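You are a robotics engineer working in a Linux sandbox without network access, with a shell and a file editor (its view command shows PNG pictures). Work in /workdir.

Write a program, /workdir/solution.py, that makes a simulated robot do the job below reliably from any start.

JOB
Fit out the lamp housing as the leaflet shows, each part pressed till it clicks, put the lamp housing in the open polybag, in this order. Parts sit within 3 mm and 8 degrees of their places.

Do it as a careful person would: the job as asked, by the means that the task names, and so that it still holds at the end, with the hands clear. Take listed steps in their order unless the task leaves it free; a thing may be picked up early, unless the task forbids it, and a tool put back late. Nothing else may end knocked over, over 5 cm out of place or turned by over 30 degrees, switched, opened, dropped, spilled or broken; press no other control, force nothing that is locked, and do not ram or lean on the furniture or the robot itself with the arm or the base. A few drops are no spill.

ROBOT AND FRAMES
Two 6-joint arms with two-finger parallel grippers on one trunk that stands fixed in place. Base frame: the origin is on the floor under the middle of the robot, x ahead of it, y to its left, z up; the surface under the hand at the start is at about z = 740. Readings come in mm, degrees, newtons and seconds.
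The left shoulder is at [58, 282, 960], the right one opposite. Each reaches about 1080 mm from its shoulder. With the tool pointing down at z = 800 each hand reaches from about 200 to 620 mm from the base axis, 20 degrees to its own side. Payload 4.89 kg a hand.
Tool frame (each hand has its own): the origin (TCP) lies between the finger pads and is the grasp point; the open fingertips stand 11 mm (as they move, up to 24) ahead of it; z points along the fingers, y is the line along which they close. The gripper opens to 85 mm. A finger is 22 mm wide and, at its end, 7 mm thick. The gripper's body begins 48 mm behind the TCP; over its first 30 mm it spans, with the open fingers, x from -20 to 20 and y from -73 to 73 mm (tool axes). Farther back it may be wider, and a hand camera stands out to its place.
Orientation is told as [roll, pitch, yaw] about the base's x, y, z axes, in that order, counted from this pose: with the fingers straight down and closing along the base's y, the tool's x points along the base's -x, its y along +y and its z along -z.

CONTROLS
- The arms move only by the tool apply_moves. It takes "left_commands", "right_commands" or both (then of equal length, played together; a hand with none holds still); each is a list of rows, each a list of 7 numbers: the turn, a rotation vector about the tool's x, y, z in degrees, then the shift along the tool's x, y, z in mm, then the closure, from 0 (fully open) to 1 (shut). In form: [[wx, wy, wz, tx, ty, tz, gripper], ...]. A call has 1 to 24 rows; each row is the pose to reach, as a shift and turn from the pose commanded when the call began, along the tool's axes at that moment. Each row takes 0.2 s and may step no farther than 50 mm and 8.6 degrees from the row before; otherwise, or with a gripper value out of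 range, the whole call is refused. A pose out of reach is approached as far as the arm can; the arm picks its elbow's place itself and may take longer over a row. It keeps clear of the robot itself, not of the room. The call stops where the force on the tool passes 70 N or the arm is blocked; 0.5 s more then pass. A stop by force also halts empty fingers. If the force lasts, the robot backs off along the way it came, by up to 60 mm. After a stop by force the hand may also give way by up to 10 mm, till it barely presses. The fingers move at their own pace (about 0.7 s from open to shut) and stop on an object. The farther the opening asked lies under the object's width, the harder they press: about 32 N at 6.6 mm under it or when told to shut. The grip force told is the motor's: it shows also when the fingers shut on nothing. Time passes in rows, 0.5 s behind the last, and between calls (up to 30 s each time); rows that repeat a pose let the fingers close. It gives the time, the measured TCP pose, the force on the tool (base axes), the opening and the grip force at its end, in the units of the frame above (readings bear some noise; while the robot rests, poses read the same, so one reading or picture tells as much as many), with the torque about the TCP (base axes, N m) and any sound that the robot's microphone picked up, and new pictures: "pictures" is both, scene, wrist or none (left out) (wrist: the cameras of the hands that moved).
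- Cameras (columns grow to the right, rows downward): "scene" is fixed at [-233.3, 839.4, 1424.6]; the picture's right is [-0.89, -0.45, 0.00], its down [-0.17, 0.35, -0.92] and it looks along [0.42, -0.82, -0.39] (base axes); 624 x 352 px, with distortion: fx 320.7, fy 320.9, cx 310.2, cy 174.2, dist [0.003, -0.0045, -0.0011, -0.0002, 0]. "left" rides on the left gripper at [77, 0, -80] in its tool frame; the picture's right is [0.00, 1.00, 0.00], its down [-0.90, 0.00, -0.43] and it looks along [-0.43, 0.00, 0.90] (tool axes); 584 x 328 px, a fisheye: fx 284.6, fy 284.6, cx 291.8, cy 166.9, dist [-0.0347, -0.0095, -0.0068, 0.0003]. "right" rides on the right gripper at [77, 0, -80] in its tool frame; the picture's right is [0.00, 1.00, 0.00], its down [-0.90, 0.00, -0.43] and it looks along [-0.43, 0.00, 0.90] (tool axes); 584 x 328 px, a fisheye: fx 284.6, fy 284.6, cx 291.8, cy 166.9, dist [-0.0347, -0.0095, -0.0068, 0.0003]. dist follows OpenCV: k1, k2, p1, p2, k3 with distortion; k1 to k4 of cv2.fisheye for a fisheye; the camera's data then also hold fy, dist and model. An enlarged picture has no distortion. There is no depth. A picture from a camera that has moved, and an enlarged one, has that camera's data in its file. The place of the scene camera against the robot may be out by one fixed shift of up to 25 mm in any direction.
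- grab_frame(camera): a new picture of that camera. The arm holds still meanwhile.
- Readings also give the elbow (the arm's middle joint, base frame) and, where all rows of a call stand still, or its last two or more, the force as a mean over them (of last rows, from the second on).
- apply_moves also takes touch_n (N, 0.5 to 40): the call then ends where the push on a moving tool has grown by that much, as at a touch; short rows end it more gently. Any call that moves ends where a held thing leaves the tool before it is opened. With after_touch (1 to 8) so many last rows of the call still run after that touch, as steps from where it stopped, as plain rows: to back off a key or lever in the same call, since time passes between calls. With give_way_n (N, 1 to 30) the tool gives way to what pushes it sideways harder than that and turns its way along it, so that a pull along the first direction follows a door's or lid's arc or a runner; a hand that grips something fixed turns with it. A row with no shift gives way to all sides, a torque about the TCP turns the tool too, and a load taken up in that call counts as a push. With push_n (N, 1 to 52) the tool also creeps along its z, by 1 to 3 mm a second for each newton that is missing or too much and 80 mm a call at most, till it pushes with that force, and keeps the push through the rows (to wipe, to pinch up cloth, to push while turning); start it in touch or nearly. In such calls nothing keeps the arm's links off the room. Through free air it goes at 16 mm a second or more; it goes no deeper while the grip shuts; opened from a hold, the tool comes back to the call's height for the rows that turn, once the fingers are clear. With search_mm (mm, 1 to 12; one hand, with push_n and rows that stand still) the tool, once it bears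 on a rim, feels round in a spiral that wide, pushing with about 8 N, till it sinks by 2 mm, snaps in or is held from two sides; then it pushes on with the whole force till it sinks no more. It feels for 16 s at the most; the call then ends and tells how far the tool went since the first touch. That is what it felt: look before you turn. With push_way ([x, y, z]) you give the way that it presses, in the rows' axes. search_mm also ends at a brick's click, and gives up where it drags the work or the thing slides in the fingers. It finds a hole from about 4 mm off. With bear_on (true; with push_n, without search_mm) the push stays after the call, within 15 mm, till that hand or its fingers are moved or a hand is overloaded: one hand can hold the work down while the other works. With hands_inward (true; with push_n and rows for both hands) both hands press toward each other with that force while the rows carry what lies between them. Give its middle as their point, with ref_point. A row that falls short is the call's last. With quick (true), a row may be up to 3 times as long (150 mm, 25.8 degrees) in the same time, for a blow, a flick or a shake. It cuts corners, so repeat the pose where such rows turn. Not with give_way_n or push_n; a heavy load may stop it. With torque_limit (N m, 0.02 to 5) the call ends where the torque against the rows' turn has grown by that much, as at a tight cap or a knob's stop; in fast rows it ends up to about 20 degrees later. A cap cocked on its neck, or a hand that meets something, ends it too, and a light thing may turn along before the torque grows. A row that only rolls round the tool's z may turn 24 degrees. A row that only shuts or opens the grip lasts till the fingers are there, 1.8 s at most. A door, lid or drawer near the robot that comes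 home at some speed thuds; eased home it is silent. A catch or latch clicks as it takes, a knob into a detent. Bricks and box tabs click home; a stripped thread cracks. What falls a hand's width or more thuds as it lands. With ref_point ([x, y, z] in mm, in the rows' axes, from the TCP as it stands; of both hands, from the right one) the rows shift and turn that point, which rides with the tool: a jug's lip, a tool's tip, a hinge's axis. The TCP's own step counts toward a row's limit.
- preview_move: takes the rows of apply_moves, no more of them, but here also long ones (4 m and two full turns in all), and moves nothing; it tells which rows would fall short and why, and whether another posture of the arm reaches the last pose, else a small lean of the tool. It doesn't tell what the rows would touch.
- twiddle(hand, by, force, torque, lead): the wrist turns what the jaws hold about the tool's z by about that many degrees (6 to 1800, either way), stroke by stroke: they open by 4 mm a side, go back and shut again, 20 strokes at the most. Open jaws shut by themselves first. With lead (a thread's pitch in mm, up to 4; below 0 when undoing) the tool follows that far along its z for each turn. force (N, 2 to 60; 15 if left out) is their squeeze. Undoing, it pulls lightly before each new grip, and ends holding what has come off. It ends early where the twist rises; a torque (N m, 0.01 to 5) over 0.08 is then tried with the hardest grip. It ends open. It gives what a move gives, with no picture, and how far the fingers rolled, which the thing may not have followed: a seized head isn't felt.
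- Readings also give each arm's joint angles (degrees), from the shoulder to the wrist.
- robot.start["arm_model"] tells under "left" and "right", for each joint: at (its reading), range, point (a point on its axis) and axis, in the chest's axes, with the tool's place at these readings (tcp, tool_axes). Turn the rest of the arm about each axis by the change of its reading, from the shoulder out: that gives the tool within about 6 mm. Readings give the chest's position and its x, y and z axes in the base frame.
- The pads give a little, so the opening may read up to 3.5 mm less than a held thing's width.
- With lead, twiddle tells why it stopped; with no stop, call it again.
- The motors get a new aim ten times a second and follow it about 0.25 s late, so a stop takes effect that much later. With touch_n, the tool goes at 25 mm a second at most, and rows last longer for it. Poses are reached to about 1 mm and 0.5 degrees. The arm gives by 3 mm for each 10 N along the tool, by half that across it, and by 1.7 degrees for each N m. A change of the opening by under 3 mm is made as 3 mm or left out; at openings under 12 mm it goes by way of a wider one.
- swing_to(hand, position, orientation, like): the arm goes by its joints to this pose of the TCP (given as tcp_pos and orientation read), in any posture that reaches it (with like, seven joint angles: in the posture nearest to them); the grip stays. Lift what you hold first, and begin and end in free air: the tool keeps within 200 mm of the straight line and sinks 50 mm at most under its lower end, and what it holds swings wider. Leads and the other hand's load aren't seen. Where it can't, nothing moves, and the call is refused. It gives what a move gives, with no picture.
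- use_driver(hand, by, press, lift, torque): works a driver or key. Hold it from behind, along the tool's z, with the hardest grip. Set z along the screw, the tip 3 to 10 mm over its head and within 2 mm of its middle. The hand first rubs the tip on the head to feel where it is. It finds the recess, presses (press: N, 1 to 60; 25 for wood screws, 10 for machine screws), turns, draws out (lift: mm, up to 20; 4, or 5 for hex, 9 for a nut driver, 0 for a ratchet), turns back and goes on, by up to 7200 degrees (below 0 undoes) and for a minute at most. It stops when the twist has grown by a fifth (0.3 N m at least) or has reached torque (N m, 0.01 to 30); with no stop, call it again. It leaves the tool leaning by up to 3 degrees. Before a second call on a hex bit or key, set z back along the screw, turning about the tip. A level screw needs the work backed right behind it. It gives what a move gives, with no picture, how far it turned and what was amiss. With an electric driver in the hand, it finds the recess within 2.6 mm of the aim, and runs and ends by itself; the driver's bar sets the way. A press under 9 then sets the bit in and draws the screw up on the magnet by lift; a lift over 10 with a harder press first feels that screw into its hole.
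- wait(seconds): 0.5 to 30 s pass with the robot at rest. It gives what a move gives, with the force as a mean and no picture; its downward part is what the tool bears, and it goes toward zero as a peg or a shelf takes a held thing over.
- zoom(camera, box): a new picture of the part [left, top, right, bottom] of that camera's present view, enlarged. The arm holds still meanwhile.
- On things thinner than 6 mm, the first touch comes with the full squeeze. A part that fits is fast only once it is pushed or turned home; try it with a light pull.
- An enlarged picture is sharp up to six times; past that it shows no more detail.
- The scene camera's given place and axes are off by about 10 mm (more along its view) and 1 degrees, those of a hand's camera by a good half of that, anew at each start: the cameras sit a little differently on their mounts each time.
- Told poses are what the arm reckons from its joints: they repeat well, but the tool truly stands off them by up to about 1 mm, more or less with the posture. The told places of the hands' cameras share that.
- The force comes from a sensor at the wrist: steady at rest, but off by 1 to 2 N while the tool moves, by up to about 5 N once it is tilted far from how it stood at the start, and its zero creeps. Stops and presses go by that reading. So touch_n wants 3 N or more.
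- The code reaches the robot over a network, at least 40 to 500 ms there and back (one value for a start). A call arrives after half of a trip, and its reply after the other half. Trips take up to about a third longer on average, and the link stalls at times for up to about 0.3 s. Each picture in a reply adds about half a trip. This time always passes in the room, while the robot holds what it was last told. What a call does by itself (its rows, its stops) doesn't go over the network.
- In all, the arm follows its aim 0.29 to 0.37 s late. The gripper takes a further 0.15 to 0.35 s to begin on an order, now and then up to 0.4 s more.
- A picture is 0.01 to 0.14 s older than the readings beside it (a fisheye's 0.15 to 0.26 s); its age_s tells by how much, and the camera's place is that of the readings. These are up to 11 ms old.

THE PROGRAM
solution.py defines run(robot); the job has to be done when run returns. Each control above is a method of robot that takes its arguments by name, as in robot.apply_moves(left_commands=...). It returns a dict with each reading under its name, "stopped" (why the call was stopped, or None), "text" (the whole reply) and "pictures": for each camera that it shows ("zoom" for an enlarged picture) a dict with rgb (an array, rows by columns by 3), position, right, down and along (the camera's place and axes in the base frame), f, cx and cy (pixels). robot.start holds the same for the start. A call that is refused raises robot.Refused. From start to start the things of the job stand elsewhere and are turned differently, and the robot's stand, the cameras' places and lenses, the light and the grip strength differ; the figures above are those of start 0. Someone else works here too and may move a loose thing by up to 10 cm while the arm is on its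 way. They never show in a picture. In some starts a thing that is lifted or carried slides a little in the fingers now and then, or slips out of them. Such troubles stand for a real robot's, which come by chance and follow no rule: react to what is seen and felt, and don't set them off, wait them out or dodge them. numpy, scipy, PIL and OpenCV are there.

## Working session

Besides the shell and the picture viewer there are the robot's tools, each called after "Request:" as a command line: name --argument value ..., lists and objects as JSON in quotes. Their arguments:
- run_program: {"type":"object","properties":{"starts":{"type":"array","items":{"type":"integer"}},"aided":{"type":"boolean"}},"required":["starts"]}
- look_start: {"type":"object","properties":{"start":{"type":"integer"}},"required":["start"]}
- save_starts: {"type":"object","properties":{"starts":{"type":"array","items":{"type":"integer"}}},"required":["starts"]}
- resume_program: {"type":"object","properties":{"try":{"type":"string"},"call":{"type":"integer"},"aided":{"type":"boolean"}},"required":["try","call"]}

Start 0 reads:
clock: 0.0
left_tcp_pos: [485.7, 280.3, 1142.7]
left_orientation: [0.1, 0.0, -0.1]
left_wrist_force: [0.0, 0.0, 0.0]
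left_torque: [0.0, 0.0, 0.0]
left_opening: 85.0
left_finger_force: 0.1
left_joint angles: [0.8, -8.7, 0.0, 98.0, 89.3, 90.1, 0.7]
left_elbow: [-4.0, 414.2, 1379.9]
right_tcp_pos: [527.2, -190.2, 1168.5]
right_orientation: [0.0, 0.0, 0.0]
right_wrist_force: [0.0, 0.0, 0.0]
right_torque: [0.0, 0.0, 0.0]
right_opening: 85.0
right_finger_force: 0.0
right_joint angles: [11.3, 1.7, 0.0, 84.6, 86.3, 90.0, 11.3]
right_elbow: [71.1, -411.0, 1384.9]
chest position: [-0.3, 0.2, 960.0]
chest axes: [[1.0, -0.0002, 0.0], [0.0002, 1.0, 0.0], [0.0, 0.0, 1.0]]
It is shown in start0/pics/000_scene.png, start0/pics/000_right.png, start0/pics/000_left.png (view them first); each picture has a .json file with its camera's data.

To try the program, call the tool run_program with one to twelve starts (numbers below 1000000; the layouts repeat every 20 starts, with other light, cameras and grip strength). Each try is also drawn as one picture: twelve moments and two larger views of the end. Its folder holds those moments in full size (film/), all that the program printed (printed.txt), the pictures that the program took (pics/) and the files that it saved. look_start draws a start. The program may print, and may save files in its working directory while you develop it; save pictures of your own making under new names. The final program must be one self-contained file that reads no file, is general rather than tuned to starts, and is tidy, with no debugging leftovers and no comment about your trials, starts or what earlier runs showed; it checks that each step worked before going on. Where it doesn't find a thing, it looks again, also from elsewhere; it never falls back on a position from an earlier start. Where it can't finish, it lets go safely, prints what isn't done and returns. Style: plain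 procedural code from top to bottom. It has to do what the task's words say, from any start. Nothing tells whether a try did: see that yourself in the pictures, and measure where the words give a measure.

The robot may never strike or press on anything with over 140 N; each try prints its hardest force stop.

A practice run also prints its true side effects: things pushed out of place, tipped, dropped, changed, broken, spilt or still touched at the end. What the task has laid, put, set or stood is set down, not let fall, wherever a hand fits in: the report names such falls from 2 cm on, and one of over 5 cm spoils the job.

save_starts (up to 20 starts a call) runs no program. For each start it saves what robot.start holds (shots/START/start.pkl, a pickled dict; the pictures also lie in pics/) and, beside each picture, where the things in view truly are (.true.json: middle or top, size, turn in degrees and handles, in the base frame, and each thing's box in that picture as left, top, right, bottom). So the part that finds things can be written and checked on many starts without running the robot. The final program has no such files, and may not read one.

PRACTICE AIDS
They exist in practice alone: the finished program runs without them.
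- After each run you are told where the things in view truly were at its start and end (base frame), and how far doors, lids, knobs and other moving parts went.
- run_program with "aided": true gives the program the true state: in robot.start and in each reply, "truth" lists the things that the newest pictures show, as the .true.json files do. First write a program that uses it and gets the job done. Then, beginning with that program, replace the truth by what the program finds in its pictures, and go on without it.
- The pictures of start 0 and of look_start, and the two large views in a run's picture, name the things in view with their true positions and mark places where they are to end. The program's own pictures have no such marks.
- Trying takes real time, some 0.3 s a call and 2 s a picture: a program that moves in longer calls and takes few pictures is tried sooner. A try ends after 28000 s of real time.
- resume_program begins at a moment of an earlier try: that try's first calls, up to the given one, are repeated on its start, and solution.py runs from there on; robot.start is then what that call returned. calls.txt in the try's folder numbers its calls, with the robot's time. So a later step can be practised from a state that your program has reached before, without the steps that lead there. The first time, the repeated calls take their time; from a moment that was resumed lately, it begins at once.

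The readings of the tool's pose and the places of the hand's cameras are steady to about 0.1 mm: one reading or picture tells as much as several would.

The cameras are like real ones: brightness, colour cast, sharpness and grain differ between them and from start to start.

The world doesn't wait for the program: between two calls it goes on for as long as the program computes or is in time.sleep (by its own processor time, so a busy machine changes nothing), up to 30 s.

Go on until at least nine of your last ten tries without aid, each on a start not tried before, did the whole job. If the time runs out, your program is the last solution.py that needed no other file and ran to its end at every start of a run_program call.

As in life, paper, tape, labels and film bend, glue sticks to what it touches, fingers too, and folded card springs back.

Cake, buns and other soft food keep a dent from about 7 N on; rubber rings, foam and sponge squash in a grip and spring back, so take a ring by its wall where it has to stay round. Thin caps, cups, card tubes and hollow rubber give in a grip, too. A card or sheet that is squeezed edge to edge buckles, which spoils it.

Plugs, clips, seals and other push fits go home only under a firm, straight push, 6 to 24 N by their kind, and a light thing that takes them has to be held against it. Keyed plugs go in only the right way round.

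```bash
cd /workdir; ls -laR . | head -50; cat start0/pics/*.json; nproc; free -g; python3 -V; pip list 2>/dev/null
```

```text
.:
total 16
drwxr-xr-x  4 agent agent 4096 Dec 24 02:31 .
drwxr-xr-x 22 root  root  4096 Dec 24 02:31 ..
drwxr-xr-x  2 agent agent 4096 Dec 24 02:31 pics
drwxr-xr-x  3 agent agent 4096 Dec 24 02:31 start0

./pics:
total 8
drwxr-xr-x 2 agent agent 4096 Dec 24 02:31 .
drwxr-xr-x 4 agent agent 4096 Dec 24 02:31 ..

./start0:
total 12
drwxr-xr-x 3 agent agent 4096 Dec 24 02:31 .
drwxr-xr-x 4 agent agent 4096 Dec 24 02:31 ..
drwxr-xr-x 2 agent agent 4096 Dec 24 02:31 pics

./start0/pics:
total 976
drwxr-xr-x 2 agent agent   4096 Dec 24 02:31 .
drwxr-xr-x 3 agent agent   4096 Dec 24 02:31 ..
-rw-r--r-- 1 agent agent    272 Jan  1  1970 000_left.json
-rw-r--r-- 1 agent agent 304231 Jan  1  1970 000_left.png
-rw-r--r-- 1 agent agent    274 Jan  1  1970 000_right.json
-rw-r--r-- 1 agent agent 314863 Jan  1  1970 000_right.png
-rw-r--r-- 1 agent agent    277 Jan  1  1970 000_scene.json
-rw-r--r-- 1 agent agent 352461 Jan  1  1970 000_scene.png
{"position": [409.2, 280.6, 1222.0], "right": [0.0023, 1.0, 0.0008], "down": [0.9025, -0.0024, 0.4307], "along": [0.4307, -0.0003, -0.9025], "f": 284.6, "cx": 291.8, "cy": 166.9, "fy": 284.6, "dist": [-0.0347, -0.0095, -0.0068, 0.0003], "model": "fisheye", "age_s": 0.184}{"position": [449.7, -190.2, 1248.6], "right": [0.0012, 1.0, -0.0003], "down": [0.9026, -0.0009, 0.4305], "along": [0.4305, -0.0009, -0.9026], "f": 284.6, "cx": 291.8, "cy": 166.9, "fy": 284.6, "dist": [-0.0347, -0.0095, -0.0068, 0.0003], "model": "fisheye", "age_s": 0.184}{"position": [-233.3, 839.4, 1424.6], "right": [-0.8928, -0.4504, 0.0], "down": [-0.1749, 0.3467, -0.9215], "along": [0.4151, -0.8228, -0.3883], "f": 320.7, "cx": 310.2, "cy": 174.2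, "fy": 320.9, "dist": [0.003, -0.0045, -0.0011, -0.0002, 0], "model": "radial", "age_s": 0.042}2
               total        used        free      shared  buff/cache   available
Mem:               3           0           3           0           0           3
Swap:              0           0           0
Python 3.13.15
```

View /workdir/start0/pics/000_scene.png

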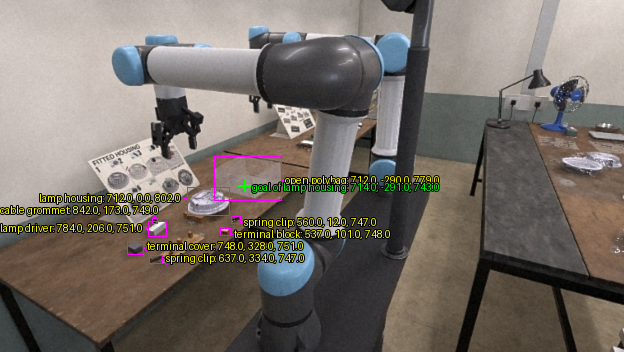

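View /workdir/start0/pics/000_left.png

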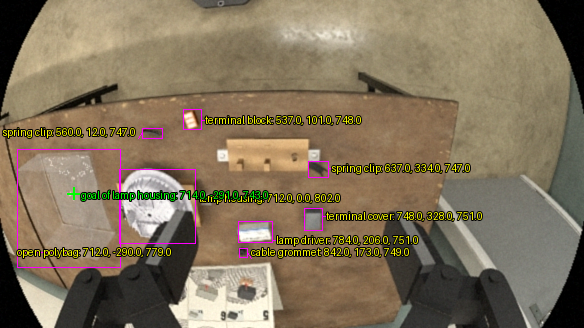

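View /workdir/start0/pics/000_right.png

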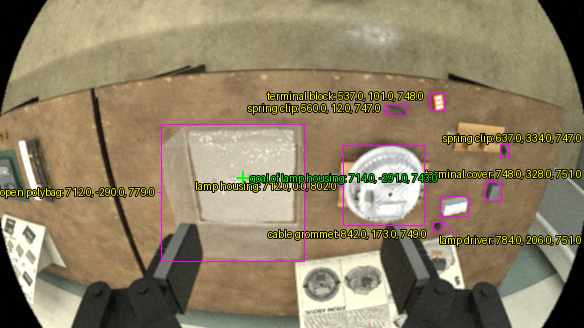

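Request:
save_starts --starts '[0,1,2,3,4,5,6,7,8,9,10,11,12,13,14,15,16,17,18,19]'

```text
shots/0: start.pkl, pics/000_scene.true.json, pics/000_right.true.json, pics/000_left.true.json
shots/1: start.pkl, pics/000_scene.true.json, pics/000_right.true.json, pics/000_left.true.json
shots/2: start.pkl, pics/000_scene.true.json, pics/000_right.true.json, pics/000_left.true.json
shots/3: start.pkl, pics/000_scene.true.json, pics/000_right.true.json, pics/000_left.true.json
shots/4: start.pkl, pics/000_scene.true.json, pics/000_right.true.json, pics/000_left.true.json
shots/5: start.pkl, pics/000_scene.true.json, pics/000_right.true.json, pics/000_left.true.json
shots/6: start.pkl, pics/000_scene.true.json, pics/000_right.true.json, pics/000_left.true.json
shots/7: start.pkl, pics/000_scene.true.json, pics/000_right.true.json, pics/000_left.true.json
shots/8: start.pkl, pics/000_scene.true.json, pics/000_right.true.json, pics/000_left.true.json
shots/9: start.pkl, pics/000_scene.true.json, pics/000_right.true.json, pics/000_left.true.json
shots/10: start.pkl, pics/000_scene.true.json, pics/000_right.true.json, pics/000_left.true.json
shots/11: start.pkl, pics/000_scene.true.json, pics/000_right.true.json, pics/000_left.true.json
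shots/12: start.pkl, pics/000_scene.true.json, pics/000_right.true.json, pics/000_left.true.json
shots/13: start.pkl, pics/000_scene.true.json, pics/000_right.true.json, pics/000_left.true.json
shots/14: start.pkl, pics/000_scene.true.json, pics/000_right.true.json, pics/000_left.true.json
shots/15: start.pkl, pics/000_scene.true.json, pics/000_right.true.json, pics/000_left.true.json
shots/16: start.pkl, pics/000_scene.true.json, pics/000_right.true.json, pics/000_left.true.json
shots/17: start.pkl, pics/000_scene.true.json, pics/000_right.true.json, pics/000_left.true.json
shots/18: start.pkl, pics/000_scene.true.json, pics/000_right.true.json, pics/000_left.true.json
shots/19: start.pkl, pics/000_scene.true.json, pics/000_right.true.json, pics/000_left.true.json
```

```bash
cd /workdir; cat shots/0/pics/000_left.true.json; echo; cat shots/0/pics/000_right.true.json; echo; python3 -c "
import pickle
s=pickle.load(open('shots/0/start.pkl','rb'))
for k,v in s.items():
    if k=='pictures':
        for c,p in v.items(): print(c,{a:(b if a!='rgb' else b.shape) for a,b in p.items()})
    else: print(k,repr(v))
"
```

```text
{"time_s": 0.0, "things": [{"name": "spring clip", "centre": [637.0, 334.0, 747.0], "size": [26.0, 14.0, 31.0], "yaw": -128.0, "tilt": 135, "foot_top_z": [726.0, 767.0], "box": [308, 161, 328, 177]}, {"name": "spring clip", "centre": [560.0, 12.0, 747.0], "size": [26.0, 14.0, 31.0], "yaw": -160.0, "tilt": 90, "foot_top_z": [740.0, 754.0], "box": [142, 128, 162, 138]}, {"name": "cable grommet", "centre": [842.0, 173.0, 749.0], "size": [18.0, 18.0, 18.0], "yaw": -3.0, "tilt": 0, "foot_top_z": [740.0, 759.0], "box": [239, 248, 247, 257]}, {"name": "terminal block", "centre": [537.0, 101.0, 748.0], "size": [30.0, 20.0, 16.0], "yaw": 16.0, "tilt": 0, "foot_top_z":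 [740.0, 756.0], "box": [183, 109, 201, 129]}, {"name": "terminal cover", "centre": [748.0, 328.0, 751.0], "size": [42.0, 32.0, 22.0], "yaw": 179.0, "tilt": 0, "foot_top_z": [740.0, 762.0], "box": [304, 208, 322, 230]}, {"name": "lamp driver", "centre": [784.0, 206.0, 751.0], "size": [66.0, 32.0, 22.0], "yaw": -82.0, "tilt": 0, "foot_top_z": [740.0, 762.0], "box": [238, 221, 272, 242]}, {"name": "lamp housing", "centre": [712.0, 0.0, 802.0], "size": [172.0, 172.0, 64.0], "yaw": -90.0, "tilt": 0, "foot_top_z": [770.0, 834.0], "handles": [[712.0, -40.0, 824.0]], "box": [119, 169, 195, 243]}, {"name": "open polybag", "centre": [712.0, -290.0, 779.0], "corners": [[827.0, -405.0, 740.0], [827.0, -175.0, 740.0], [597.0, -175.0, 795.0], [597.0, -405.0, 740.0]], "top_z": 850.0, "box": [17, 149, 120, 267]}]}
{"time_s": 0.0, "things": [{"name": "spring clip", "centre": [637.0, 334.0, 747.0], "size": [26.0, 14.0, 31.0], "yaw": -128.0, "tilt": 135, "foot_top_z": [726.0, 767.0], "box": [500, 144, 509, 157]}, {"name": "spring clip", "centre": [560.0, 12.0, 747.0], "size": [26.0, 14.0, 31.0], "yaw": -160.0, "tilt": 90, "foot_top_z": [740.0, 754.0], "box": [387, 104, 406, 115]}, {"name": "cable grommet", "centre": [842.0, 173.0, 749.0], "size": [18.0, 18.0, 18.0], "yaw": -3.0, "tilt": 0, "foot_top_z": [740.0, 759.0], "box": [433, 222, 442, 231]}, {"name": "terminal block", "centre": [537.0, 101.0, 748.0], "size": [30.0, 20.0, 16.0], "yaw": 16.0, "tilt": 0, "foot_top_z": [740.0, 756.0], "box": [430, 92, 444, 111]}, {"name": "terminal cover", "centre": [748.0, 328.0, 751.0], "size": [42.0, 32.0, 22.0], "yaw": 179.0, "tilt": 0, "foot_top_z": [740.0, 762.0], "box": [485, 182, 501, 201]}, {"name": "lamp driver", "centre": [784.0, 206.0, 751.0], "size": [66.0, 32.0, 22.0], "yaw": -82.0, "tilt":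 0, "foot_top_z": [740.0, 762.0], "box": [440, 196, 468, 216]}, {"name": "lamp housing", "centre": [712.0, 0.0, 802.0], "size": [172.0, 172.0, 64.0], "yaw": -90.0, "tilt": 0, "foot_top_z": [770.0, 834.0], "handles": [[712.0, -40.0, 824.0]], "box": [343, 145, 424, 225]}, {"name": "open polybag", "centre": [712.0, -290.0, 779.0], "corners": [[827.0, -405.0, 740.0], [827.0, -175.0, 740.0], [597.0, -175.0, 795.0], [597.0, -405.0, 740.0]], "top_z": 850.0, "box": [161, 124, 304, 261]}]}
stopped None
text 'clock: 0.0\nleft_tcp_pos: [485.7, 280.3, 1142.7]\nleft_orientation: [0.1, 0.0, -0.1]\nleft_wrist_force: [0.0, 0.0, 0.0]\nleft_torque: [0.0, 0.0, 0.0]\nleft_opening: 85.0\nleft_finger_force: 0.1\nleft_joint angles: [0.8, -8.7, 0.0, 98.0, 89.3, 90.1, 0.7]\nleft_elbow: [-4.0, 414.2, 1379.9]\nright_tcp_pos: [527.2, -190.2, 1168.5]\nright_orientation: [0.0, 0.0, 0.0]\nright_wrist_force: [0.0, 0.0, 0.0]\nright_torque: [0.0, 0.0, 0.0]\nright_opening: 85.0\nright_finger_force: 0.0\nright_joint angles: [11.3, 1.7, 0.0, 84.6, 86.3, 90.0, 11.3]\nright_elbow: [71.1, -411.0, 1384.9]\nchest position: [-0.3, 0.2, 960.0]\nchest axes: [[1.0, -0.0002, 0.0], [0.0002, 1.0, 0.0], [0.0, 0.0, 1.0]]'
clock 0.0
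left_tcp_pos [485.7, 280.3, 1142.7]
left_orientation [0.1, 0.0, -0.1]
left_wrist_force [0.0, 0.0, 0.0]
left_torque [0.0, 0.0, 0.0]
left_opening 85.0
left_finger_force 0.1
left_joint angles [0.8, -8.7, 0.0, 98.0, 89.3, 90.1, 0.7]
left_elbow [-4.0, 414.2, 1379.9]
right_tcp_pos [527.2, -190.2, 1168.5]
right_orientation [0.0, 0.0, 0.0]
right_wrist_force [0.0, 0.0, 0.0]
right_torque [0.0, 0.0, 0.0]
right_opening 85.0
right_finger_force 0.0
right_joint angles [11.3, 1.7, 0.0, 84.6, 86.3, 90.0, 11.3]
right_elbow [71.1, -411.0, 1384.9]
chest position [-0.3, 0.2, 960.0]
chest axes [[1.0, -0.0002, 0.0], [0.0002, 1.0, 0.0], [0.0, 0.0, 1.0]]
scene {'position': array([-233.3,  839.4, 1424.6]), 'right': array([-0.8928, -0.4504,  0.    ]), 'down': array([-0.1749,  0.3467, -0.9215]), 'along': array([ 0.4151, -0.8228, -0.3883]), 'f': 320.7, 'cx': 310.2, 'cy': 174.2, 'fy': 320.9, 'dist': array([ 0.003 , -0.0045, -0.0011, -0.0002,  0.    ]), 'model': 'radial', 'age_s': 0.042, 'rgb': (352, 624, 3)}
right {'position': array([ 449.7, -190.2, 1248.6]), 'right': array([ 1.2e-03,  1.0e+00, -3.0e-04]), 'down': array([ 9.026e-01, -9.000e-04,  4.305e-01]), 'along': array([ 4.305e-01, -9.000e-04, -9.026e-01]), 'f': 284.6, 'cx': 291.8, 'cy': 166.9, 'fy': 284.6, 'dist': array([-0.0347, -0.0095, -0.0068,  0.0003]), 'model': 'fisheye', 'age_s': 0.184, 'rgb': (328, 584, 3)}
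left {'position': array([ 409.2,  280.6, 1222. ]), 'right': array([2.3e-03, 1.0e+00, 8.0e-04]), 'down': array([ 0.9025, -0.0024,  0.4307]), 'along': array([ 4.307e-01, -3.000e-04, -9.025e-01]), 'f': 284.6, 'cx': 291.8, 'cy': 166.9, 'fy': 284.6, 'dist': array([-0.0347, -0.0095, -0.0068,  0.0003]), 'model': 'fisheye', 'age_s': 0.184, 'rgb': (328, 584, 3)}
arm_model {'left': {'at': [0.77, -8.72, 0.0, 98.03, 89.32, 90.06, 0.7], 'range': [[-170.0, 170.0], [-95.0, 112.0], [0.0, 0.0], [2.0, 164.0], [-66.0, 273.0], [-170.0, 170.0], [-175.0, 175.0]], 'point': [[60.0, 420.0, 0.0], [58.2, 282.0, 0.0], [58.2, 282.0, 0.0], [-4.5, 413.9, 420.1], [387.4, 408.6, 424.8], [385.7, 281.6, 424.8], [485.7, 280.4, 324.9]], 'axis': [[0.0, 0.0, -1.0], [0.0134, 0.9999, 0.0], [0.0, 0.0, 0.0], [0.0134, 0.9999, 0.0], [-0.0134, -0.9999, 0.0], [0.9999, -0.0134, 0.0002], [-0.0003, -0.001, 1.0]], 'slides': [False, False, False, False, False, False, False], 'tcp': [485.8, 280.5, 182.8], 'tool_axes': [[-1.0, 0.0012, -0.0003], [0.0012, 1.0, 0.001], [0.0003, 0.001, -1.0]]}, 'right': {'at': [11.28, 1.66, 0.0, 84.61, 86.26, 90.0, 11.29], 'range': [[-170.0, 170.0], [-95.0, 112.0], [0.0, 0.0], [2.0, 164.0], [-66.0, 273.0], [-170.0, 170.0], [-175.0, 175.0]], 'point': [[60.0, -420.0, 0.0], [33.0, -284.7, 0.0], [33.0, -284.7, 0.0], [70.7, -410.7, 424.8], [454.3, -334.2, 450.3], [429.5, -209.6, 450.3], [527.5, -190.1, 350.3]], 'axis': [[0.0, 0.0, 1.0], [-0.1957, 0.9807, 0.0], [0.0, 0.0, 0.0], [-0.1957, 0.9807, 0.0], [0.1957, -0.9807, 0.0], [-0.9807, -0.1957, 0.0002], [-0.0002, 0.0, -1.0]], 'slides': [False, False, False, False, False, False, False], 'tcp': [527.5, -190.1, 208.3], 'tool_axes': [[-1.0, 0.0001, 0.0002], [0.0001, 1.0, 0.0], [-0.0002, 0.0, -1.0]]}}
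```

```bash
cd /workdir; python3 -c "
import json,pickle
for i in range(20):
    seen={}
    print('--',i)
    s=pickle.load(open(f'shots/{i}/start.pkl','rb'))
    print(s['left_tcp_pos'],s['left_orientation'],s['right_tcp_pos'],s['right_orientation'],s['chest position'],s['chest axes'][0],s['scene']['position'] if 'scene' in s else '')
    for c in ['left','right','scene']:
        for t in json.load(open(f'shots/{i}/pics/000_{c}.true.json'))['things']:
            k=(t['name'],tuple(t['centre']))
            if k not in seen:
                seen[k]=t
    for k,t in sorted(seen.items()):
        print('  ',{a:b for a,b in t.items() if a not in('box',)})
" | sed "s/'//g" | cut -c1-230 | head -110
```

```text
-- 0
[485.7, 280.3, 1142.7] [0.1, 0.0, -0.1] [527.2, -190.2, 1168.5] [0.0, 0.0, 0.0] [-0.3, 0.2, 960.0] [1.0, -0.0002, 0.0] 
   {name: cable grommet, centre: [842.0, 173.0, 749.0], size: [18.0, 18.0, 18.0], yaw: -3.0, tilt: 0, foot_top_z: [740.0, 759.0]}
   {name: lamp driver, centre: [784.0, 206.0, 751.0], size: [66.0, 32.0, 22.0], yaw: -82.0, tilt: 0, foot_top_z: [740.0, 762.0]}
   {name: lamp housing, centre: [712.0, 0.0, 802.0], size: [172.0, 172.0, 64.0], yaw: -90.0, tilt: 0, foot_top_z: [770.0, 834.0], handles: [[712.0, -40.0, 824.0]]}
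   {name: open polybag, centre: [712.0, -290.0, 779.0], corners: [[827.0, -405.0, 740.0], [827.0, -175.0, 740.0], [597.0, -175.0, 795.0], [597.0, -405.0, 740.0]], top_z: 850.0}
   {name: spring clip, centre: [560.0, 12.0, 747.0], size: [26.0, 14.0, 31.0], yaw: -160.0, tilt: 90, foot_top_z: [740.0, 754.0]}
   {name: spring clip, centre: [637.0, 334.0, 747.0], size: [26.0, 14.0, 31.0], yaw: -128.0, tilt: 135, foot_top_z: [726.0, 767.0]}
   {name: terminal block, centre: [537.0, 101.0, 748.0], size: [30.0, 20.0, 16.0], yaw: 16.0, tilt: 0, foot_top_z: [740.0, 756.0]}
   {name: terminal cover, centre: [748.0, 328.0, 751.0], size: [42.0, 32.0, 22.0], yaw: 179.0, tilt: 0, foot_top_z: [740.0, 762.0]}
-- 1
[506.6, 240.2, 1095.2] [0.0, 0.0, 0.0] [496.7, -259.5, 1104.4] [0.0, 0.0, 0.0] [-0.0, -0.1, 960.0] [1.0, -0.0002, 0.0] 
   {name: lamp driver, centre: [939.0, 137.0, 751.0], size: [66.0, 32.0, 22.0], yaw: 124.0, tilt: 0, foot_top_z: [740.0, 762.0]}
   {name: lamp housing, centre: [762.0, -100.0, 802.0], size: [172.0, 172.0, 64.0], yaw: -90.0, tilt: 0, foot_top_z: [770.0, 834.0], handles: [[762.0, -140.0, 824.0]]}
   {name: open polybag, centre: [762.0, -390.0, 779.0], corners: [[877.0, -505.0, 740.0], [877.0, -275.0, 740.0], [647.0, -275.0, 795.0], [647.0, -505.0, 740.0]], top_z: 850.0}
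   {name: spring clip, centre: [632.0, 4.0, 747.0], size: [26.0, 14.0, 31.0], yaw: -157.0, tilt: 90, foot_top_z: [740.0, 754.0]}
   {name: spring clip, centre: [902.0, 322.0, 747.0], size: [26.0, 14.0, 31.0], yaw: 16.0, tilt: 90, foot_top_z: [740.0, 754.0]}
   {name: terminal block, centre: [833.0, 240.0, 748.0], size: [30.0, 20.0, 16.0], yaw: 48.0, tilt: 0, foot_top_z: [740.0, 756.0]}
   {name: terminal cover, centre: [871.0, 53.0, 751.0], size: [42.0, 32.0, 22.0], yaw: -121.0, tilt: 0, foot_top_z: [740.0, 762.0]}
-- 2
[525.8, 329.4, 1160.1] [0.0, -0.1, 0.0] [558.7, -40.2, 1074.5] [0.1, 0.0, 0.0] [-0.1, 0.0, 960.0] [1.0, -0.0002, 0.0] 
   {name: cable grommet, centre: [682.0, 386.0, 749.0], size: [18.0, 18.0, 18.0], yaw: 147.0, tilt: 0, foot_top_z: [740.0, 759.0]}
   {name: lamp driver, centre: [689.0, 229.0, 751.0], size: [66.0, 32.0, 22.0], yaw: -91.0, tilt: 0, foot_top_z: [740.0, 762.0]}
   {name: lamp housing, centre: [612.0, 50.0, 802.0], size: [172.0, 172.0, 64.0], yaw: -90.0, tilt: 0, foot_top_z: [770.0, 834.0], handles: [[612.0, 10.0, 824.0]]}
   {name: open polybag, centre: [612.0, -240.0, 779.0], corners: [[727.0, -355.0, 740.0], [727.0, -125.0, 740.0], [497.0, -125.0, 795.0], [497.0, -355.0, 740.0]], top_z: 850.0}
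   {name: spring clip, centre: [461.0, 227.0, 747.0], size: [26.0, 14.0, 31.0], yaw: -113.0, tilt: 90, foot_top_z: [740.0, 754.0]}
   {name: spring clip, centre: [614.0, 205.0, 747.0], size: [26.0, 14.0, 31.0], yaw: -99.0, tilt: 90, foot_top_z: [740.0, 754.0]}
   {name: terminal block, centre: [479.0, 98.0, 748.0], size: [30.0, 20.0, 16.0], yaw: 4.0, tilt: 0, foot_top_z: [740.0, 756.0]}
   {name: terminal cover, centre: [573.0, 473.0, 751.0], size: [42.0, 32.0, 22.0], yaw: 172.0, tilt: 0, foot_top_z: [740.0, 762.0]}
-- 3
[567.5, 358.3, 1140.3] [0.0, 0.0, 0.0] [578.3, -158.7, 1125.1] [0.0, 0.0, 0.0] [-0.0, -0.0, 960.0] [1.0, -0.0002, 0.0] 
   {name: cable grommet, centre: [574.0, 410.0, 749.0], size: [18.0, 18.0, 18.0], yaw: -34.0, tilt: 0, foot_top_z: [740.0, 759.0]}
   {name: lamp driver, centre: [681.0, 441.0, 751.0], size: [66.0, 32.0, 22.0], yaw: 153.0, tilt: 0, foot_top_z: [740.0, 762.0]}
   {name: lamp housing, centre: [712.0, 50.0, 802.0], size: [172.0, 172.0, 64.0], yaw: -90.0, tilt: 0, foot_top_z: [770.0, 834.0], handles: [[712.0, 10.0, 824.0]]}
   {name: open polybag, centre: [712.0, -240.0, 779.0], corners: [[827.0, -355.0, 740.0], [827.0, -125.0, 740.0], [597.0, -125.0, 795.0], [597.0, -355.0, 740.0]], top_z: 850.0}
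   {name: spring clip, centre: [596.0, 356.0, 755.0], size: [26.0, 14.0, 31.0], yaw: -171.0, tilt: 90, foot_top_z: [748.0, 762.0]}
   {name: spring clip, centre: [746.0, 266.0, 747.0], size: [26.0, 14.0, 31.0], yaw: 132.0, tilt: 90, foot_top_z: [740.0, 754.0]}
   {name: terminal block, centre: [545.0, 188.0, 748.0], size: [30.0, 20.0, 16.0], yaw: 8.0, tilt: 0, foot_top_z: [740.0, 756.0]}
   {name: terminal cover, centre: [750.0, 200.0, 751.0], size: [42.0, 32.0, 22.0], yaw: 38.0, tilt: 0, foot_top_z: [740.0, 762.0]}
-- 4
[590.2, 397.5, 1088.6] [0.0, 0.0, 0.0] [467.7, -81.2, 1156.1] [0.0, 0.0, 0.0] [-0.0, -0.1, 960.0] [1.0, 0.0, 0.0] 
   {name: cable grommet, centre: [893.0, 392.0, 749.0], size: [18.0, 18.0, 18.0], yaw: -12.0, tilt: 0, foot_top_z: [740.0, 759.0]}
   {name: lamp driver, centre: [714.0, 225.0, 751.0], size: [66.0, 32.0, 22.0], yaw: 151.0, tilt: 0, foot_top_z: [740.0, 762.0]}
   {name: lamp housing, centre: [712.0, 50.0, 802.0], size: [172.0, 172.0, 64.0], yaw: -90.0, tilt: 0, foot_top_z: [770.0, 834.0], handles: [[712.0, 10.0, 824.0]]}
   {name: open polybag, centre: [712.0, -240.0, 779.0], corners: [[827.0, -355.0, 740.0], [827.0, -125.0, 740.0], [597.0, -125.0, 795.0], [597.0, -355.0, 740.0]], top_z: 850.0}
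   {name: spring clip, centre: [619.0, 307.0, 755.0], size: [26.0, 14.0, 31.0], yaw: 153.0, tilt: 90, foot_top_z: [748.0, 762.0]}
   {name: spring clip, centre: [699.0, 328.0, 747.0], size: [26.0, 14.0, 31.0], yaw: 15.0, tilt: 90, foot_top_z: [740.0, 754.0]}
   {name: terminal block, centre: [590.0, 125.0, 748.0], size: [30.0, 20.0, 16.0], yaw: -136.0, tilt: 0, foot_top_z: [740.0, 756.0]}
   {name: terminal cover, centre: [725.0, 411.0, 751.0], size: [42.0, 32.0, 22.0], yaw: -28.0, tilt: 0, foot_top_z: [740.0, 762.0]}
-- 5
[622.0, 463.1, 1068.9] [0.0, -0.1, -0.1] [556.2, -66.1, 1107.0] [0.1, 0.0, 0.0] [0.0, -0.1, 960.0] [1.0, -0.0002, 0.0] 
   {name: cable grommet, centre: [658.0, 229.0, 749.0], size: [18.0, 18.0, 18.0], yaw: 75.0, tilt: 0, foot_top_z: [740.0, 759.0]}
   {name: lamp driver, centre: [408.0, 113.0, 751.0], size: [66.0, 32.0, 22.0], yaw: -30.0, tilt: 0, foot_top_z: [740.0, 762.0]}
   {name: lamp housing, centre: [562.0, 100.0, 802.0], size: [172.0, 172.0, 64.0], yaw: -90.0, tilt: 0, foot_top_z: [770.0, 834.0], handles: [[562.0, 60.0, 824.0]]}
   {name: leaflet, centre: [813.0, 69.0, 873.0], size: [420.0, 193.0, 265.0], yaw: -96.0, tilt: 0, foot_top_z: [740.0, 1005.0]}
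   {name: open polybag, centre: [562.0, -190.0, 779.0], corners: [[677.0, -305.0, 740.0], [677.0, -75.0, 740.0], [447.0, -75.0, 795.0], [447.0, -305.0, 740.0]], top_z: 850.0}
   {name: spring clip, centre: [387.0, 367.0, 747.0], size: [26.0, 14.0, 31.0], yaw: 2.0, tilt: 90, foot_top_z: [740.0, 754.0]}
   {name: spring clip, centre: [793.0, 390.0, 747.0], size: [26.0, 14.0, 31.0], yaw: 36.0, tilt: 90, foot_top_z: [740.0, 754.0]}
   {name: terminal block, centre: [659.0, 425.0, 748.0], size: [30.0, 20.0, 16.0], yaw: 8.0, tilt: 0, foot_top_z: [740.0, 756.0]}
   {name: terminal cover, centre: [601.0, 290.0, 751.0], size: [42.0, 32.0, 22.0], yaw: -168.0, tilt: 0, foot_top_z: [740.0, 762.0]}
-- 6
[498.5, 256.0, 1071.9] [0.0, 0.0, 0.0] [557.2, -202.4, 1167.5] [0.0, 0.0, 0.0] [-0.0, 0.1, 959.9] [1.0, -0.0002, 0.0] 
   {name: cable grommet, centre: [531.0, 83.0, 749.0], size: [18.0, 18.0, 18.0], yaw: -95.0, tilt: 0, foot_top_z: [740.0, 759.0]}
   {name: lamp driver, centre: [557.0, 6.0, 751.0], size: [66.0, 32.0, 22.0], yaw: -55.0, tilt: 0, foot_top_z: [740.0, 762.0]}
   {name: lamp housing, centre: [712.0, -50.0, 802.0], size: [172.0, 172.0, 64.0], yaw: -90.0, tilt: 0, foot_top_z: [770.0, 834.0], handles: [[712.0, -90.0, 824.0]]}
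   {name: open polybag, centre: [712.0, -340.0, 779.0], corners: [[827.0, -455.0, 740.0], [827.0, -225.0, 740.0], [597.0, -225.0, 795.0], [597.0, -455.0, 740.0]], top_z: 850.0}
   {name: spring clip, centre: [766.0, 134.0, 747.0], size: [26.0, 14.0, 31.0], yaw: -88.0, tilt: 90, foot_top_z: [740.0, 754.0]}
   {name: spring clip, centre: [876.0, 76.0, 747.0], size: [26.0, 14.0, 31.0], yaw: -75.0, tilt: 90, foot_top_z: [740.0, 754.0]}
   {name: terminal block, centre: [757.0, 91.0, 748.0], size: [30.0, 20.0, 16.0], yaw: 8.0, tilt: 0, foot_top_z: [740.0, 756.0]}
   {name: terminal cover, centre: [707.0, 327.0, 751.0], size: [42.0, 32.0, 22.0], yaw: 157.0, tilt: 0, foot_top_z: [740.0, 762.0]}
-- 7
[487.1, 354.6, 1094.9] [0.0, 0.0, -0.2] [537.0, -159.3, 1103.9] [0.0, 0.0, -0.1] [0.1, -0.1, 960.1] [1.0, -0.0002, 0.0] 
   {name: cable grommet, centre: [769.0, 236.0, 749.0], size: [18.0, 18.0, 18.0], yaw: 3.0, tilt: 0, foot_top_z: [740.0, 759.0]}
   {name: lamp driver, centre: [837.0, 92.0, 751.0], size: [66.0, 32.0, 22.0], yaw: 91.0, tilt: 0, foot_top_z: [740.0, 762.0]}
   {name: lamp housing, centre: [712.0, 50.0, 802.0], size: [172.0, 172.0, 64.0], yaw: -90.0, tilt: 0, foot_top_z: [770.0, 834.0], handles: [[712.0, 10.0, 824.0]]}
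   {name: open polybag, centre: [712.0, -240.0, 779.0], corners: [[827.0, -355.0, 740.0], [827.0, -125.0, 740.0], [597.0, -125.0, 795.0], [597.0, -355.0, 740.0]], top_z: 850.0}
   {name: spring clip, centre: [677.0, 436.0, 747.0], size: [26.0, 14.0, 31.0], yaw: -104.0, tilt: 90, foot_top_z: [740.0, 754.0]}
   {name: spring clip, centre: [781.0, 193.0, 747.0], size: [26.0, 14.0, 31.0], yaw: 69.0, tilt: 90, foot_top_z: [740.0, 754.0]}
   {name: terminal block, centre: [584.0, 34.0, 748.0], size: [30.0, 20.0, 16.0], yaw: -179.0, tilt: 0, foot_top_z: [740.0, 756.0]}
   {name: terminal cover, centre: [747.0, 372.0, 751.0], size: [42.0, 32.0, 22.0], yaw: 93.0, tilt: 0, foot_top_z: [740.0, 762.0]}
-- 8
[580.8, 289.1, 1160.5] [0.0, -0.1, 0.0] [629.6, -242.8, 1081.3] [0.0, 0.0, 0.0] [-0.0, 0.0, 959.9] [1.0, -0.0002, 0.0] 
   {name: cable grommet, centre: [582.0, 258.0, 749.0], size: [18.0, 18.0, 18.0], yaw: 36.0, tilt: 0, foot_top_z: [740.0, 759.0]}
   {name: lamp driver, centre: [487.0, 36.0, 751.0], size: [66.0, 32.0, 22.0], yaw: 77.0, tilt: 0, foot_top_z: [740.0, 762.0]}
   {name: lamp housing, centre: [612.0, -50.0, 802.0], size: [172.0, 172.0, 64.0], yaw: -90.0, tilt: 0, foot_top_z: [770.0, 834.0], handles: [[612.0, -90.0, 824.0]]}
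   {name: open polybag, centre: [612.0, -340.0, 779.0], corners: [[727.0, -455.0, 740.0], [727.0, -225.0, 740.0], [497.0, -225.0, 795.0], [497.0, -455.0, 740.0]], top_z: 850.0}
   {name: spring clip, centre: [498.0, 319.0, 747.0], size: [26.0, 14.0, 31.0], yaw: 147.0, tilt: 90, foot_top_z: [740.0, 754.0]}
   {name: spring clip, centre: [669.0, 187.0, 747.0], size: [26.0, 14.0, 31.0], yaw: 70.0, tilt: 90, foot_top_z: [740.0, 754.0]}
   {name: terminal block, centre: [713.0, 238.0, 748.0], size: [30.0, 20.0, 16.0], yaw: -12.0, tilt: 0, foot_top_z: [740.0, 756.0]}
   {name: terminal cover, centre: [831.0, 290.0, 751.0], size: [42.0, 32.0, 22.0], yaw: 52.0, tilt: 0, foot_top_z: [740.0, 762.0]}
-- 9
[521.9, 369.0, 1115.1] [0.0, 0.1, 0.0] [464.1, -98.2, 1168.7] [-0.1, 0.0, 0.0] [0.0, -0.1, 959.9] [1.0, 0.0, 0.0] 
   {name: cable grommet, centre: [842.0, 224.0, 749.0], size: [18.0, 18.0, 18.0], yaw: -176.0, tilt: 0, foot_top_z: [740.0, 759.0]}
   {name: lamp driver, centre: [651.0, 186.0, 751.0], size: [66.0, 32.0, 22.0], yaw: 39.0, tilt: 0, foot_top_z: [740.0, 762.0]}
   {name: lamp housing, centre: [712.0, 50.0, 802.0], size: [172.0, 172.0, 64.0], yaw: -90.0, tilt: 0, foot_top_z: [770.0, 834.0], handles: [[712.0, 10.0, 824.0]]}
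   {name: open polybag, centre: [712.0, -240.0, 779.0], corners: [[827.0, -355.0, 740.0], [827.0, -125.0, 740.0], [597.0, -125.0, 795.0], [597.0, -355.0, 740.0]], top_z: 850.0}
   {name: spring clip, centre: [613.0, 388.0, 747.0], size: [26.0, 14.0, 31.0], yaw: -87.0, tilt: 137, foot_top_z: [727.0, 767.0]}
   {name: spring clip, centre: [719.0, 360.0, 747.0], size: [26.0, 14.0, 31.0], yaw: -45.0, tilt: 90, foot_top_z: [740.0, 754.0]}
   {name: terminal block, centre: [803.0, 171.0, 748.0], size: [30.0, 20.0, 16.0], yaw: -21.0, tilt: 0, foot_top_z: [740.0, 756.0]}
   {name: terminal cover, centre: [536.0, 271.0, 751.0], size: [42.0, 32.0, 22.0], yaw: -57.0, tilt: 0, foot_top_z: [740.0, 762.0]}
-- 10
[565.8, 220.9, 1169.9] [-0.1, 0.1, 0.0] [532.3, -175.6, 1074.9] [0.0, 0.0, 0.0] [-0.0, -0.0, 960.0] [1.0, 0.0, 0.0] 
   {name: cable grommet, centre: [773.0, 322.0, 749.0], size: [18.0, 18.0, 18.0], yaw: 28.0, tilt: 0, foot_top_z: [740.0, 759.0]}
   {name: lamp driver, centre: [557.0, 104.0, 751.0], size: [66.0, 32.0, 22.0], yaw: 78.0, tilt: 0, foot_top_z: [740.0, 762.0]}
   {name: lamp housing, centre: [712.0, 0.0, 802.0], size: [172.0, 172.0, 64.0], yaw: -90.0, tilt: 0, foot_top_z: [770.0, 834.0], handles: [[712.0, -40.0, 824.0]]}
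   {name: open polybag, centre: [712.0, -290.0, 779.0], corners: [[827.0, -405.0, 740.0], [827.0, -175.0, 740.0], [597.0, -175.0, 795.0], [597.0, -405.0, 740.0]], top_z: 850.0}
   {name: spring clip, centre: [572.0, 307.0, 748.0], size: [26.0, 14.0, 31.0], yaw: 36.0, tilt: 63, foot_top_z: [729.0, 767.0]}
   {name: spring clip, centre: [857.0, 65.0, 747.0], size: [26.0, 14.0, 31.0], yaw: -165.0, tilt: 90, foot_top_z: [740.0, 754.0]}
   {name: terminal block, centre: [656.0, 363.0, 748.0], size: [30.0, 20.0, 16.0], yaw: -87.0, tilt: 0, foot_top_z: [740.0, 756.0]}
   {name: terminal cover, centre: [766.0, 184.0, 751.0], size: [42.0, 32.0, 22.0], yaw: -106.0, tilt: 0, foot_top_z: [740.0, 762.0]}
```

```bash
cd /workdir; mkdir -p v; python3 -c "
import cv2,numpy as np
for part in range(2):
    rows=[]
    for i in range(part*10,part*10+10,2):
        rows.append(np.hstack([cv2.imread(f'shots/{j}/pics/000_{c}.png')[40:300,40:540] for j in (i,i+1) for c in ('right','left')]))
    cv2.imwrite(f'v/all{part}.jpg',np.vstack(rows))
"
```

```text
(no output)
```

View /workdir/v/all0.jpg

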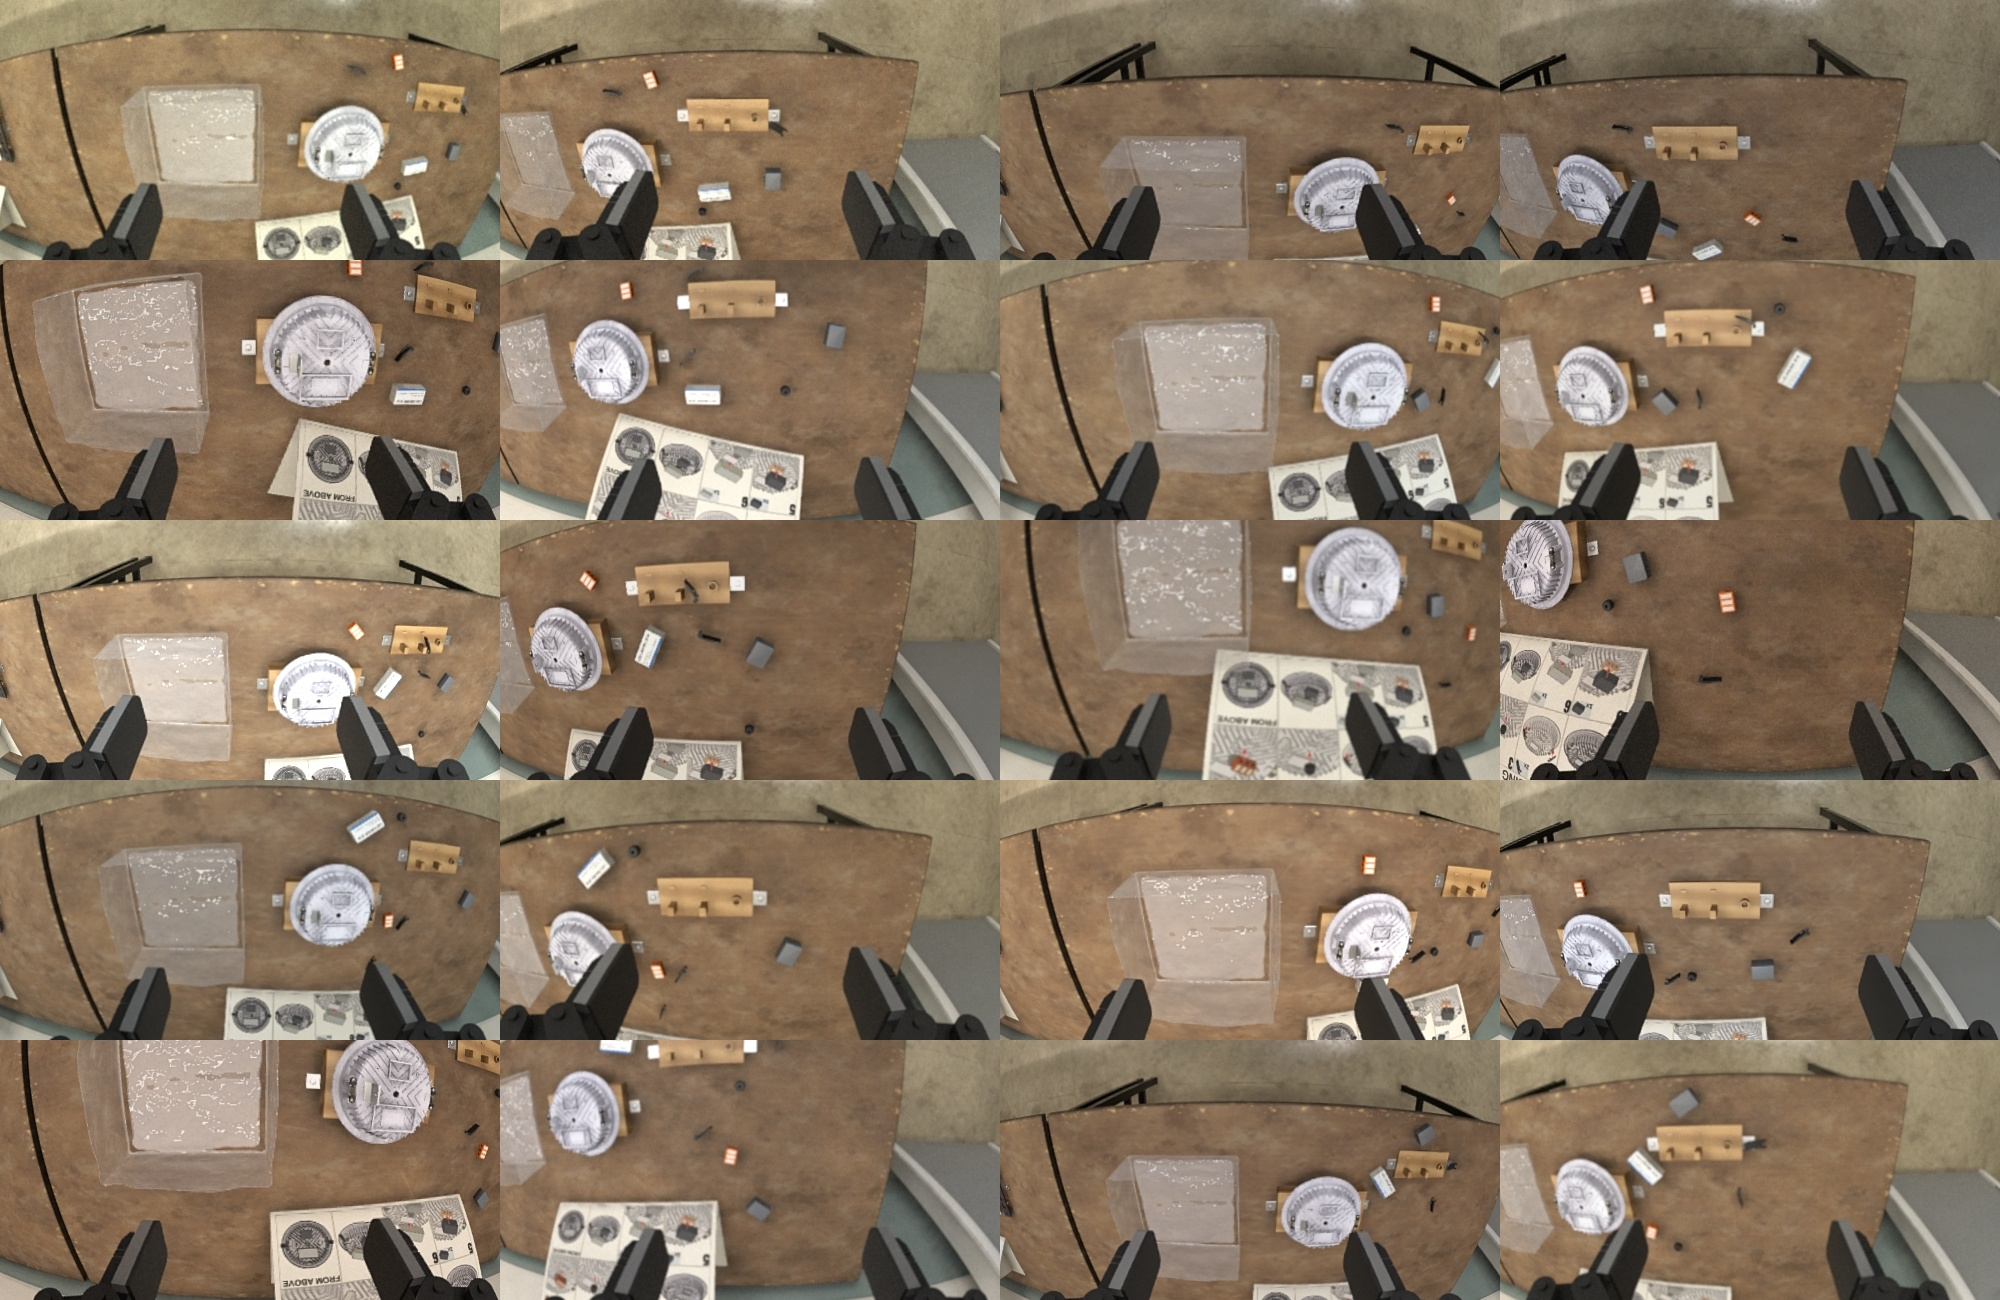

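```bash
cd /workdir; python3 -c "
import json,pickle
for i in range(10,20):
    seen={}
    for c in ['left','right','scene']:
        for t in json.load(open(f'shots/{i}/pics/000_{c}.true.json'))['things']:
            k=(t['name'],tuple(t['centre']))
            if k not in seen:
                seen[k]=t
    print(i,'; '.join('%s %s y%s t%s'%(t['name'].split()[-1],[int(a) for a in t['centre']],t.get('yaw'),t.get('tilt')) for k,t in sorted(seen.items())).replace('.0','').replace(' t0',''))
"
cat > solution.py <<'E'
import numpy as np, cv2
from scipy.spatial.transform import Rotation as Rot
R0=np.diag([-1.,1,-1])
def pose(r,h):
    return np.array(r[h+'_tcp_pos']), Rot.from_euler('xyz',r[h+'_orientation'],degrees=True).as_matrix()@R0
S={}
def move(robot,h,p,R,g=0,**k):
    p0,Ra=S[h]
    dp=Ra.T@(np.array(p)-p0); w=Rot.from_matrix(Ra.T@R).as_rotvec(degrees=True)
    n=int(max(1,np.ceil(np.linalg.norm(dp)/45),np.ceil(np.linalg.norm(w)/8)))
    rows=[[*(w*i/n),*(dp*i/n),g] for i in range(1,n+1)]
    r=robot.apply_moves(**{h+'_commands':rows},**k)
    S[h]=(np.array(p,float),R)
    print(r['text'])
    return r
def ori(r,p,y): return Rot.from_euler('xyz',[r,p,y],degrees=True).as_matrix()@R0
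def run(robot):
    for h in('left','right'): S[h]=pose(robot.start,h)
    move(robot,'right',[520,-400,1150],ori(0,0,0))
    move(robot,'left',[700,0,1020],ori(0,-35,0),pictures='both')
    for box in ([146,0,438,164],[146,100,438,264]):
        print(robot.zoom(camera='left',box=box)['text'])
    move(robot,'left',[760,0,1000],ori(0,25,0),pictures='wrist')
    robot.zoom(camera='left',box=[192,110,392,222])
E
```

```text
10 grommet [773, 322, 749] y28; driver [557, 104, 751] y78; housing [712, 0, 802] y-90; polybag [712, -290, 779] yNone tNone; clip [572, 307, 748] y36 t63; clip [857, 65, 747] y-165 t90; block [656, 363, 748] y-87; cover [766, 184, 751] y-106
11 grommet [747, 320, 749] y126; driver [763, 523, 751] y-27; housing [712, 100, 802] y-90; polybag [712, -190, 779] yNone tNone; clip [563, 389, 743] y-83 t122; clip [711, 401, 747] y14 t90; block [544, 448, 748] y152; cover [724, 259, 751] y-166
12 grommet [554, 214, 749] y139; driver [558, 463, 751] y95; housing [562, 50, 802] y-90; leaflet [852, 165, 873] y-84; polybag [562, -240, 779] yNone tNone; clip [374, 306, 747] y178 t90; clip [716, 443, 747] y-87 t90; block [636, 207, 748] y136; cover [617, 313, 751] y-146
13 grommet [433, 214, 749] y-65; driver [724, 199, 751] y-161; housing [612, 50, 802] y-90; polybag [612, -240, 779] yNone tNone; clip [612, 384, 747] y-113 t90; clip [642, 210, 747] y-16 t90; block [499, 13, 748] y-40; cover [629, 318, 751] y102
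14 grommet [892, 158, 749] y9; driver [755, 142, 751] y-76; housing [662, -100, 802] y-90; polybag [662, -390, 779] yNone tNone; clip [539, 235, 745] y131 t117; clip [865, 58, 747] y-43 t90; block [615, 39, 748] y-36; cover [677, 85, 751] y143
15 grommet [877, 220, 749] y-176; driver [847, 8, 751] y84; housing [712, 100, 802] y-90; polybag [712, -190, 779] yNone tNone; clip [568, 505, 747] y0 t90; clip [581, 343, 755] y159 t90; block [839, 417, 748] y-173; cover [716, 464, 751] y124
16 grommet [640, 106, 749] y-129; driver [699, 405, 751] y-157; housing [662, -50, 802] y-90; polybag [662, -340, 779] yNone tNone; clip [639, 313, 747] y-18 t90; clip [678, 257, 747] y-157 t90; block [521, 71, 748] y137; cover [779, 366, 751] y121
17 grommet [452, -125, 749] y59; driver [697, 67, 751] y-32; housing [612, -100, 802] y-90; polybag [612, -390, 779] yNone tNone; clip [490, 112, 751] y126 t122; clip [759, 174, 747] y-47 t90; block [671, 155, 748] y-112; cover [793, 291, 751] y4
18 grommet [645, 284, 749] y16; driver [664, 131, 751] y103; housing [662, -50, 802] y-90; polybag [662, -340, 779] yNone tNone; clip [545, 286, 745] y-56 t125; clip [759, 148, 747] y-7 t90; block [703, 315, 748] y-79; cover [518, -49, 751] y-58
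19 grommet [721, 125, 749] y-177; driver [730, 286, 751] y92; housing [662, 0, 802] y-90; polybag [662, -290, 779] yNone tNone; clip [491, 37, 747] y-12 t90; clip [672, 286, 747] y146 t90; block [804, 388, 748] y-42; cover [660, 187, 751] y-140
```

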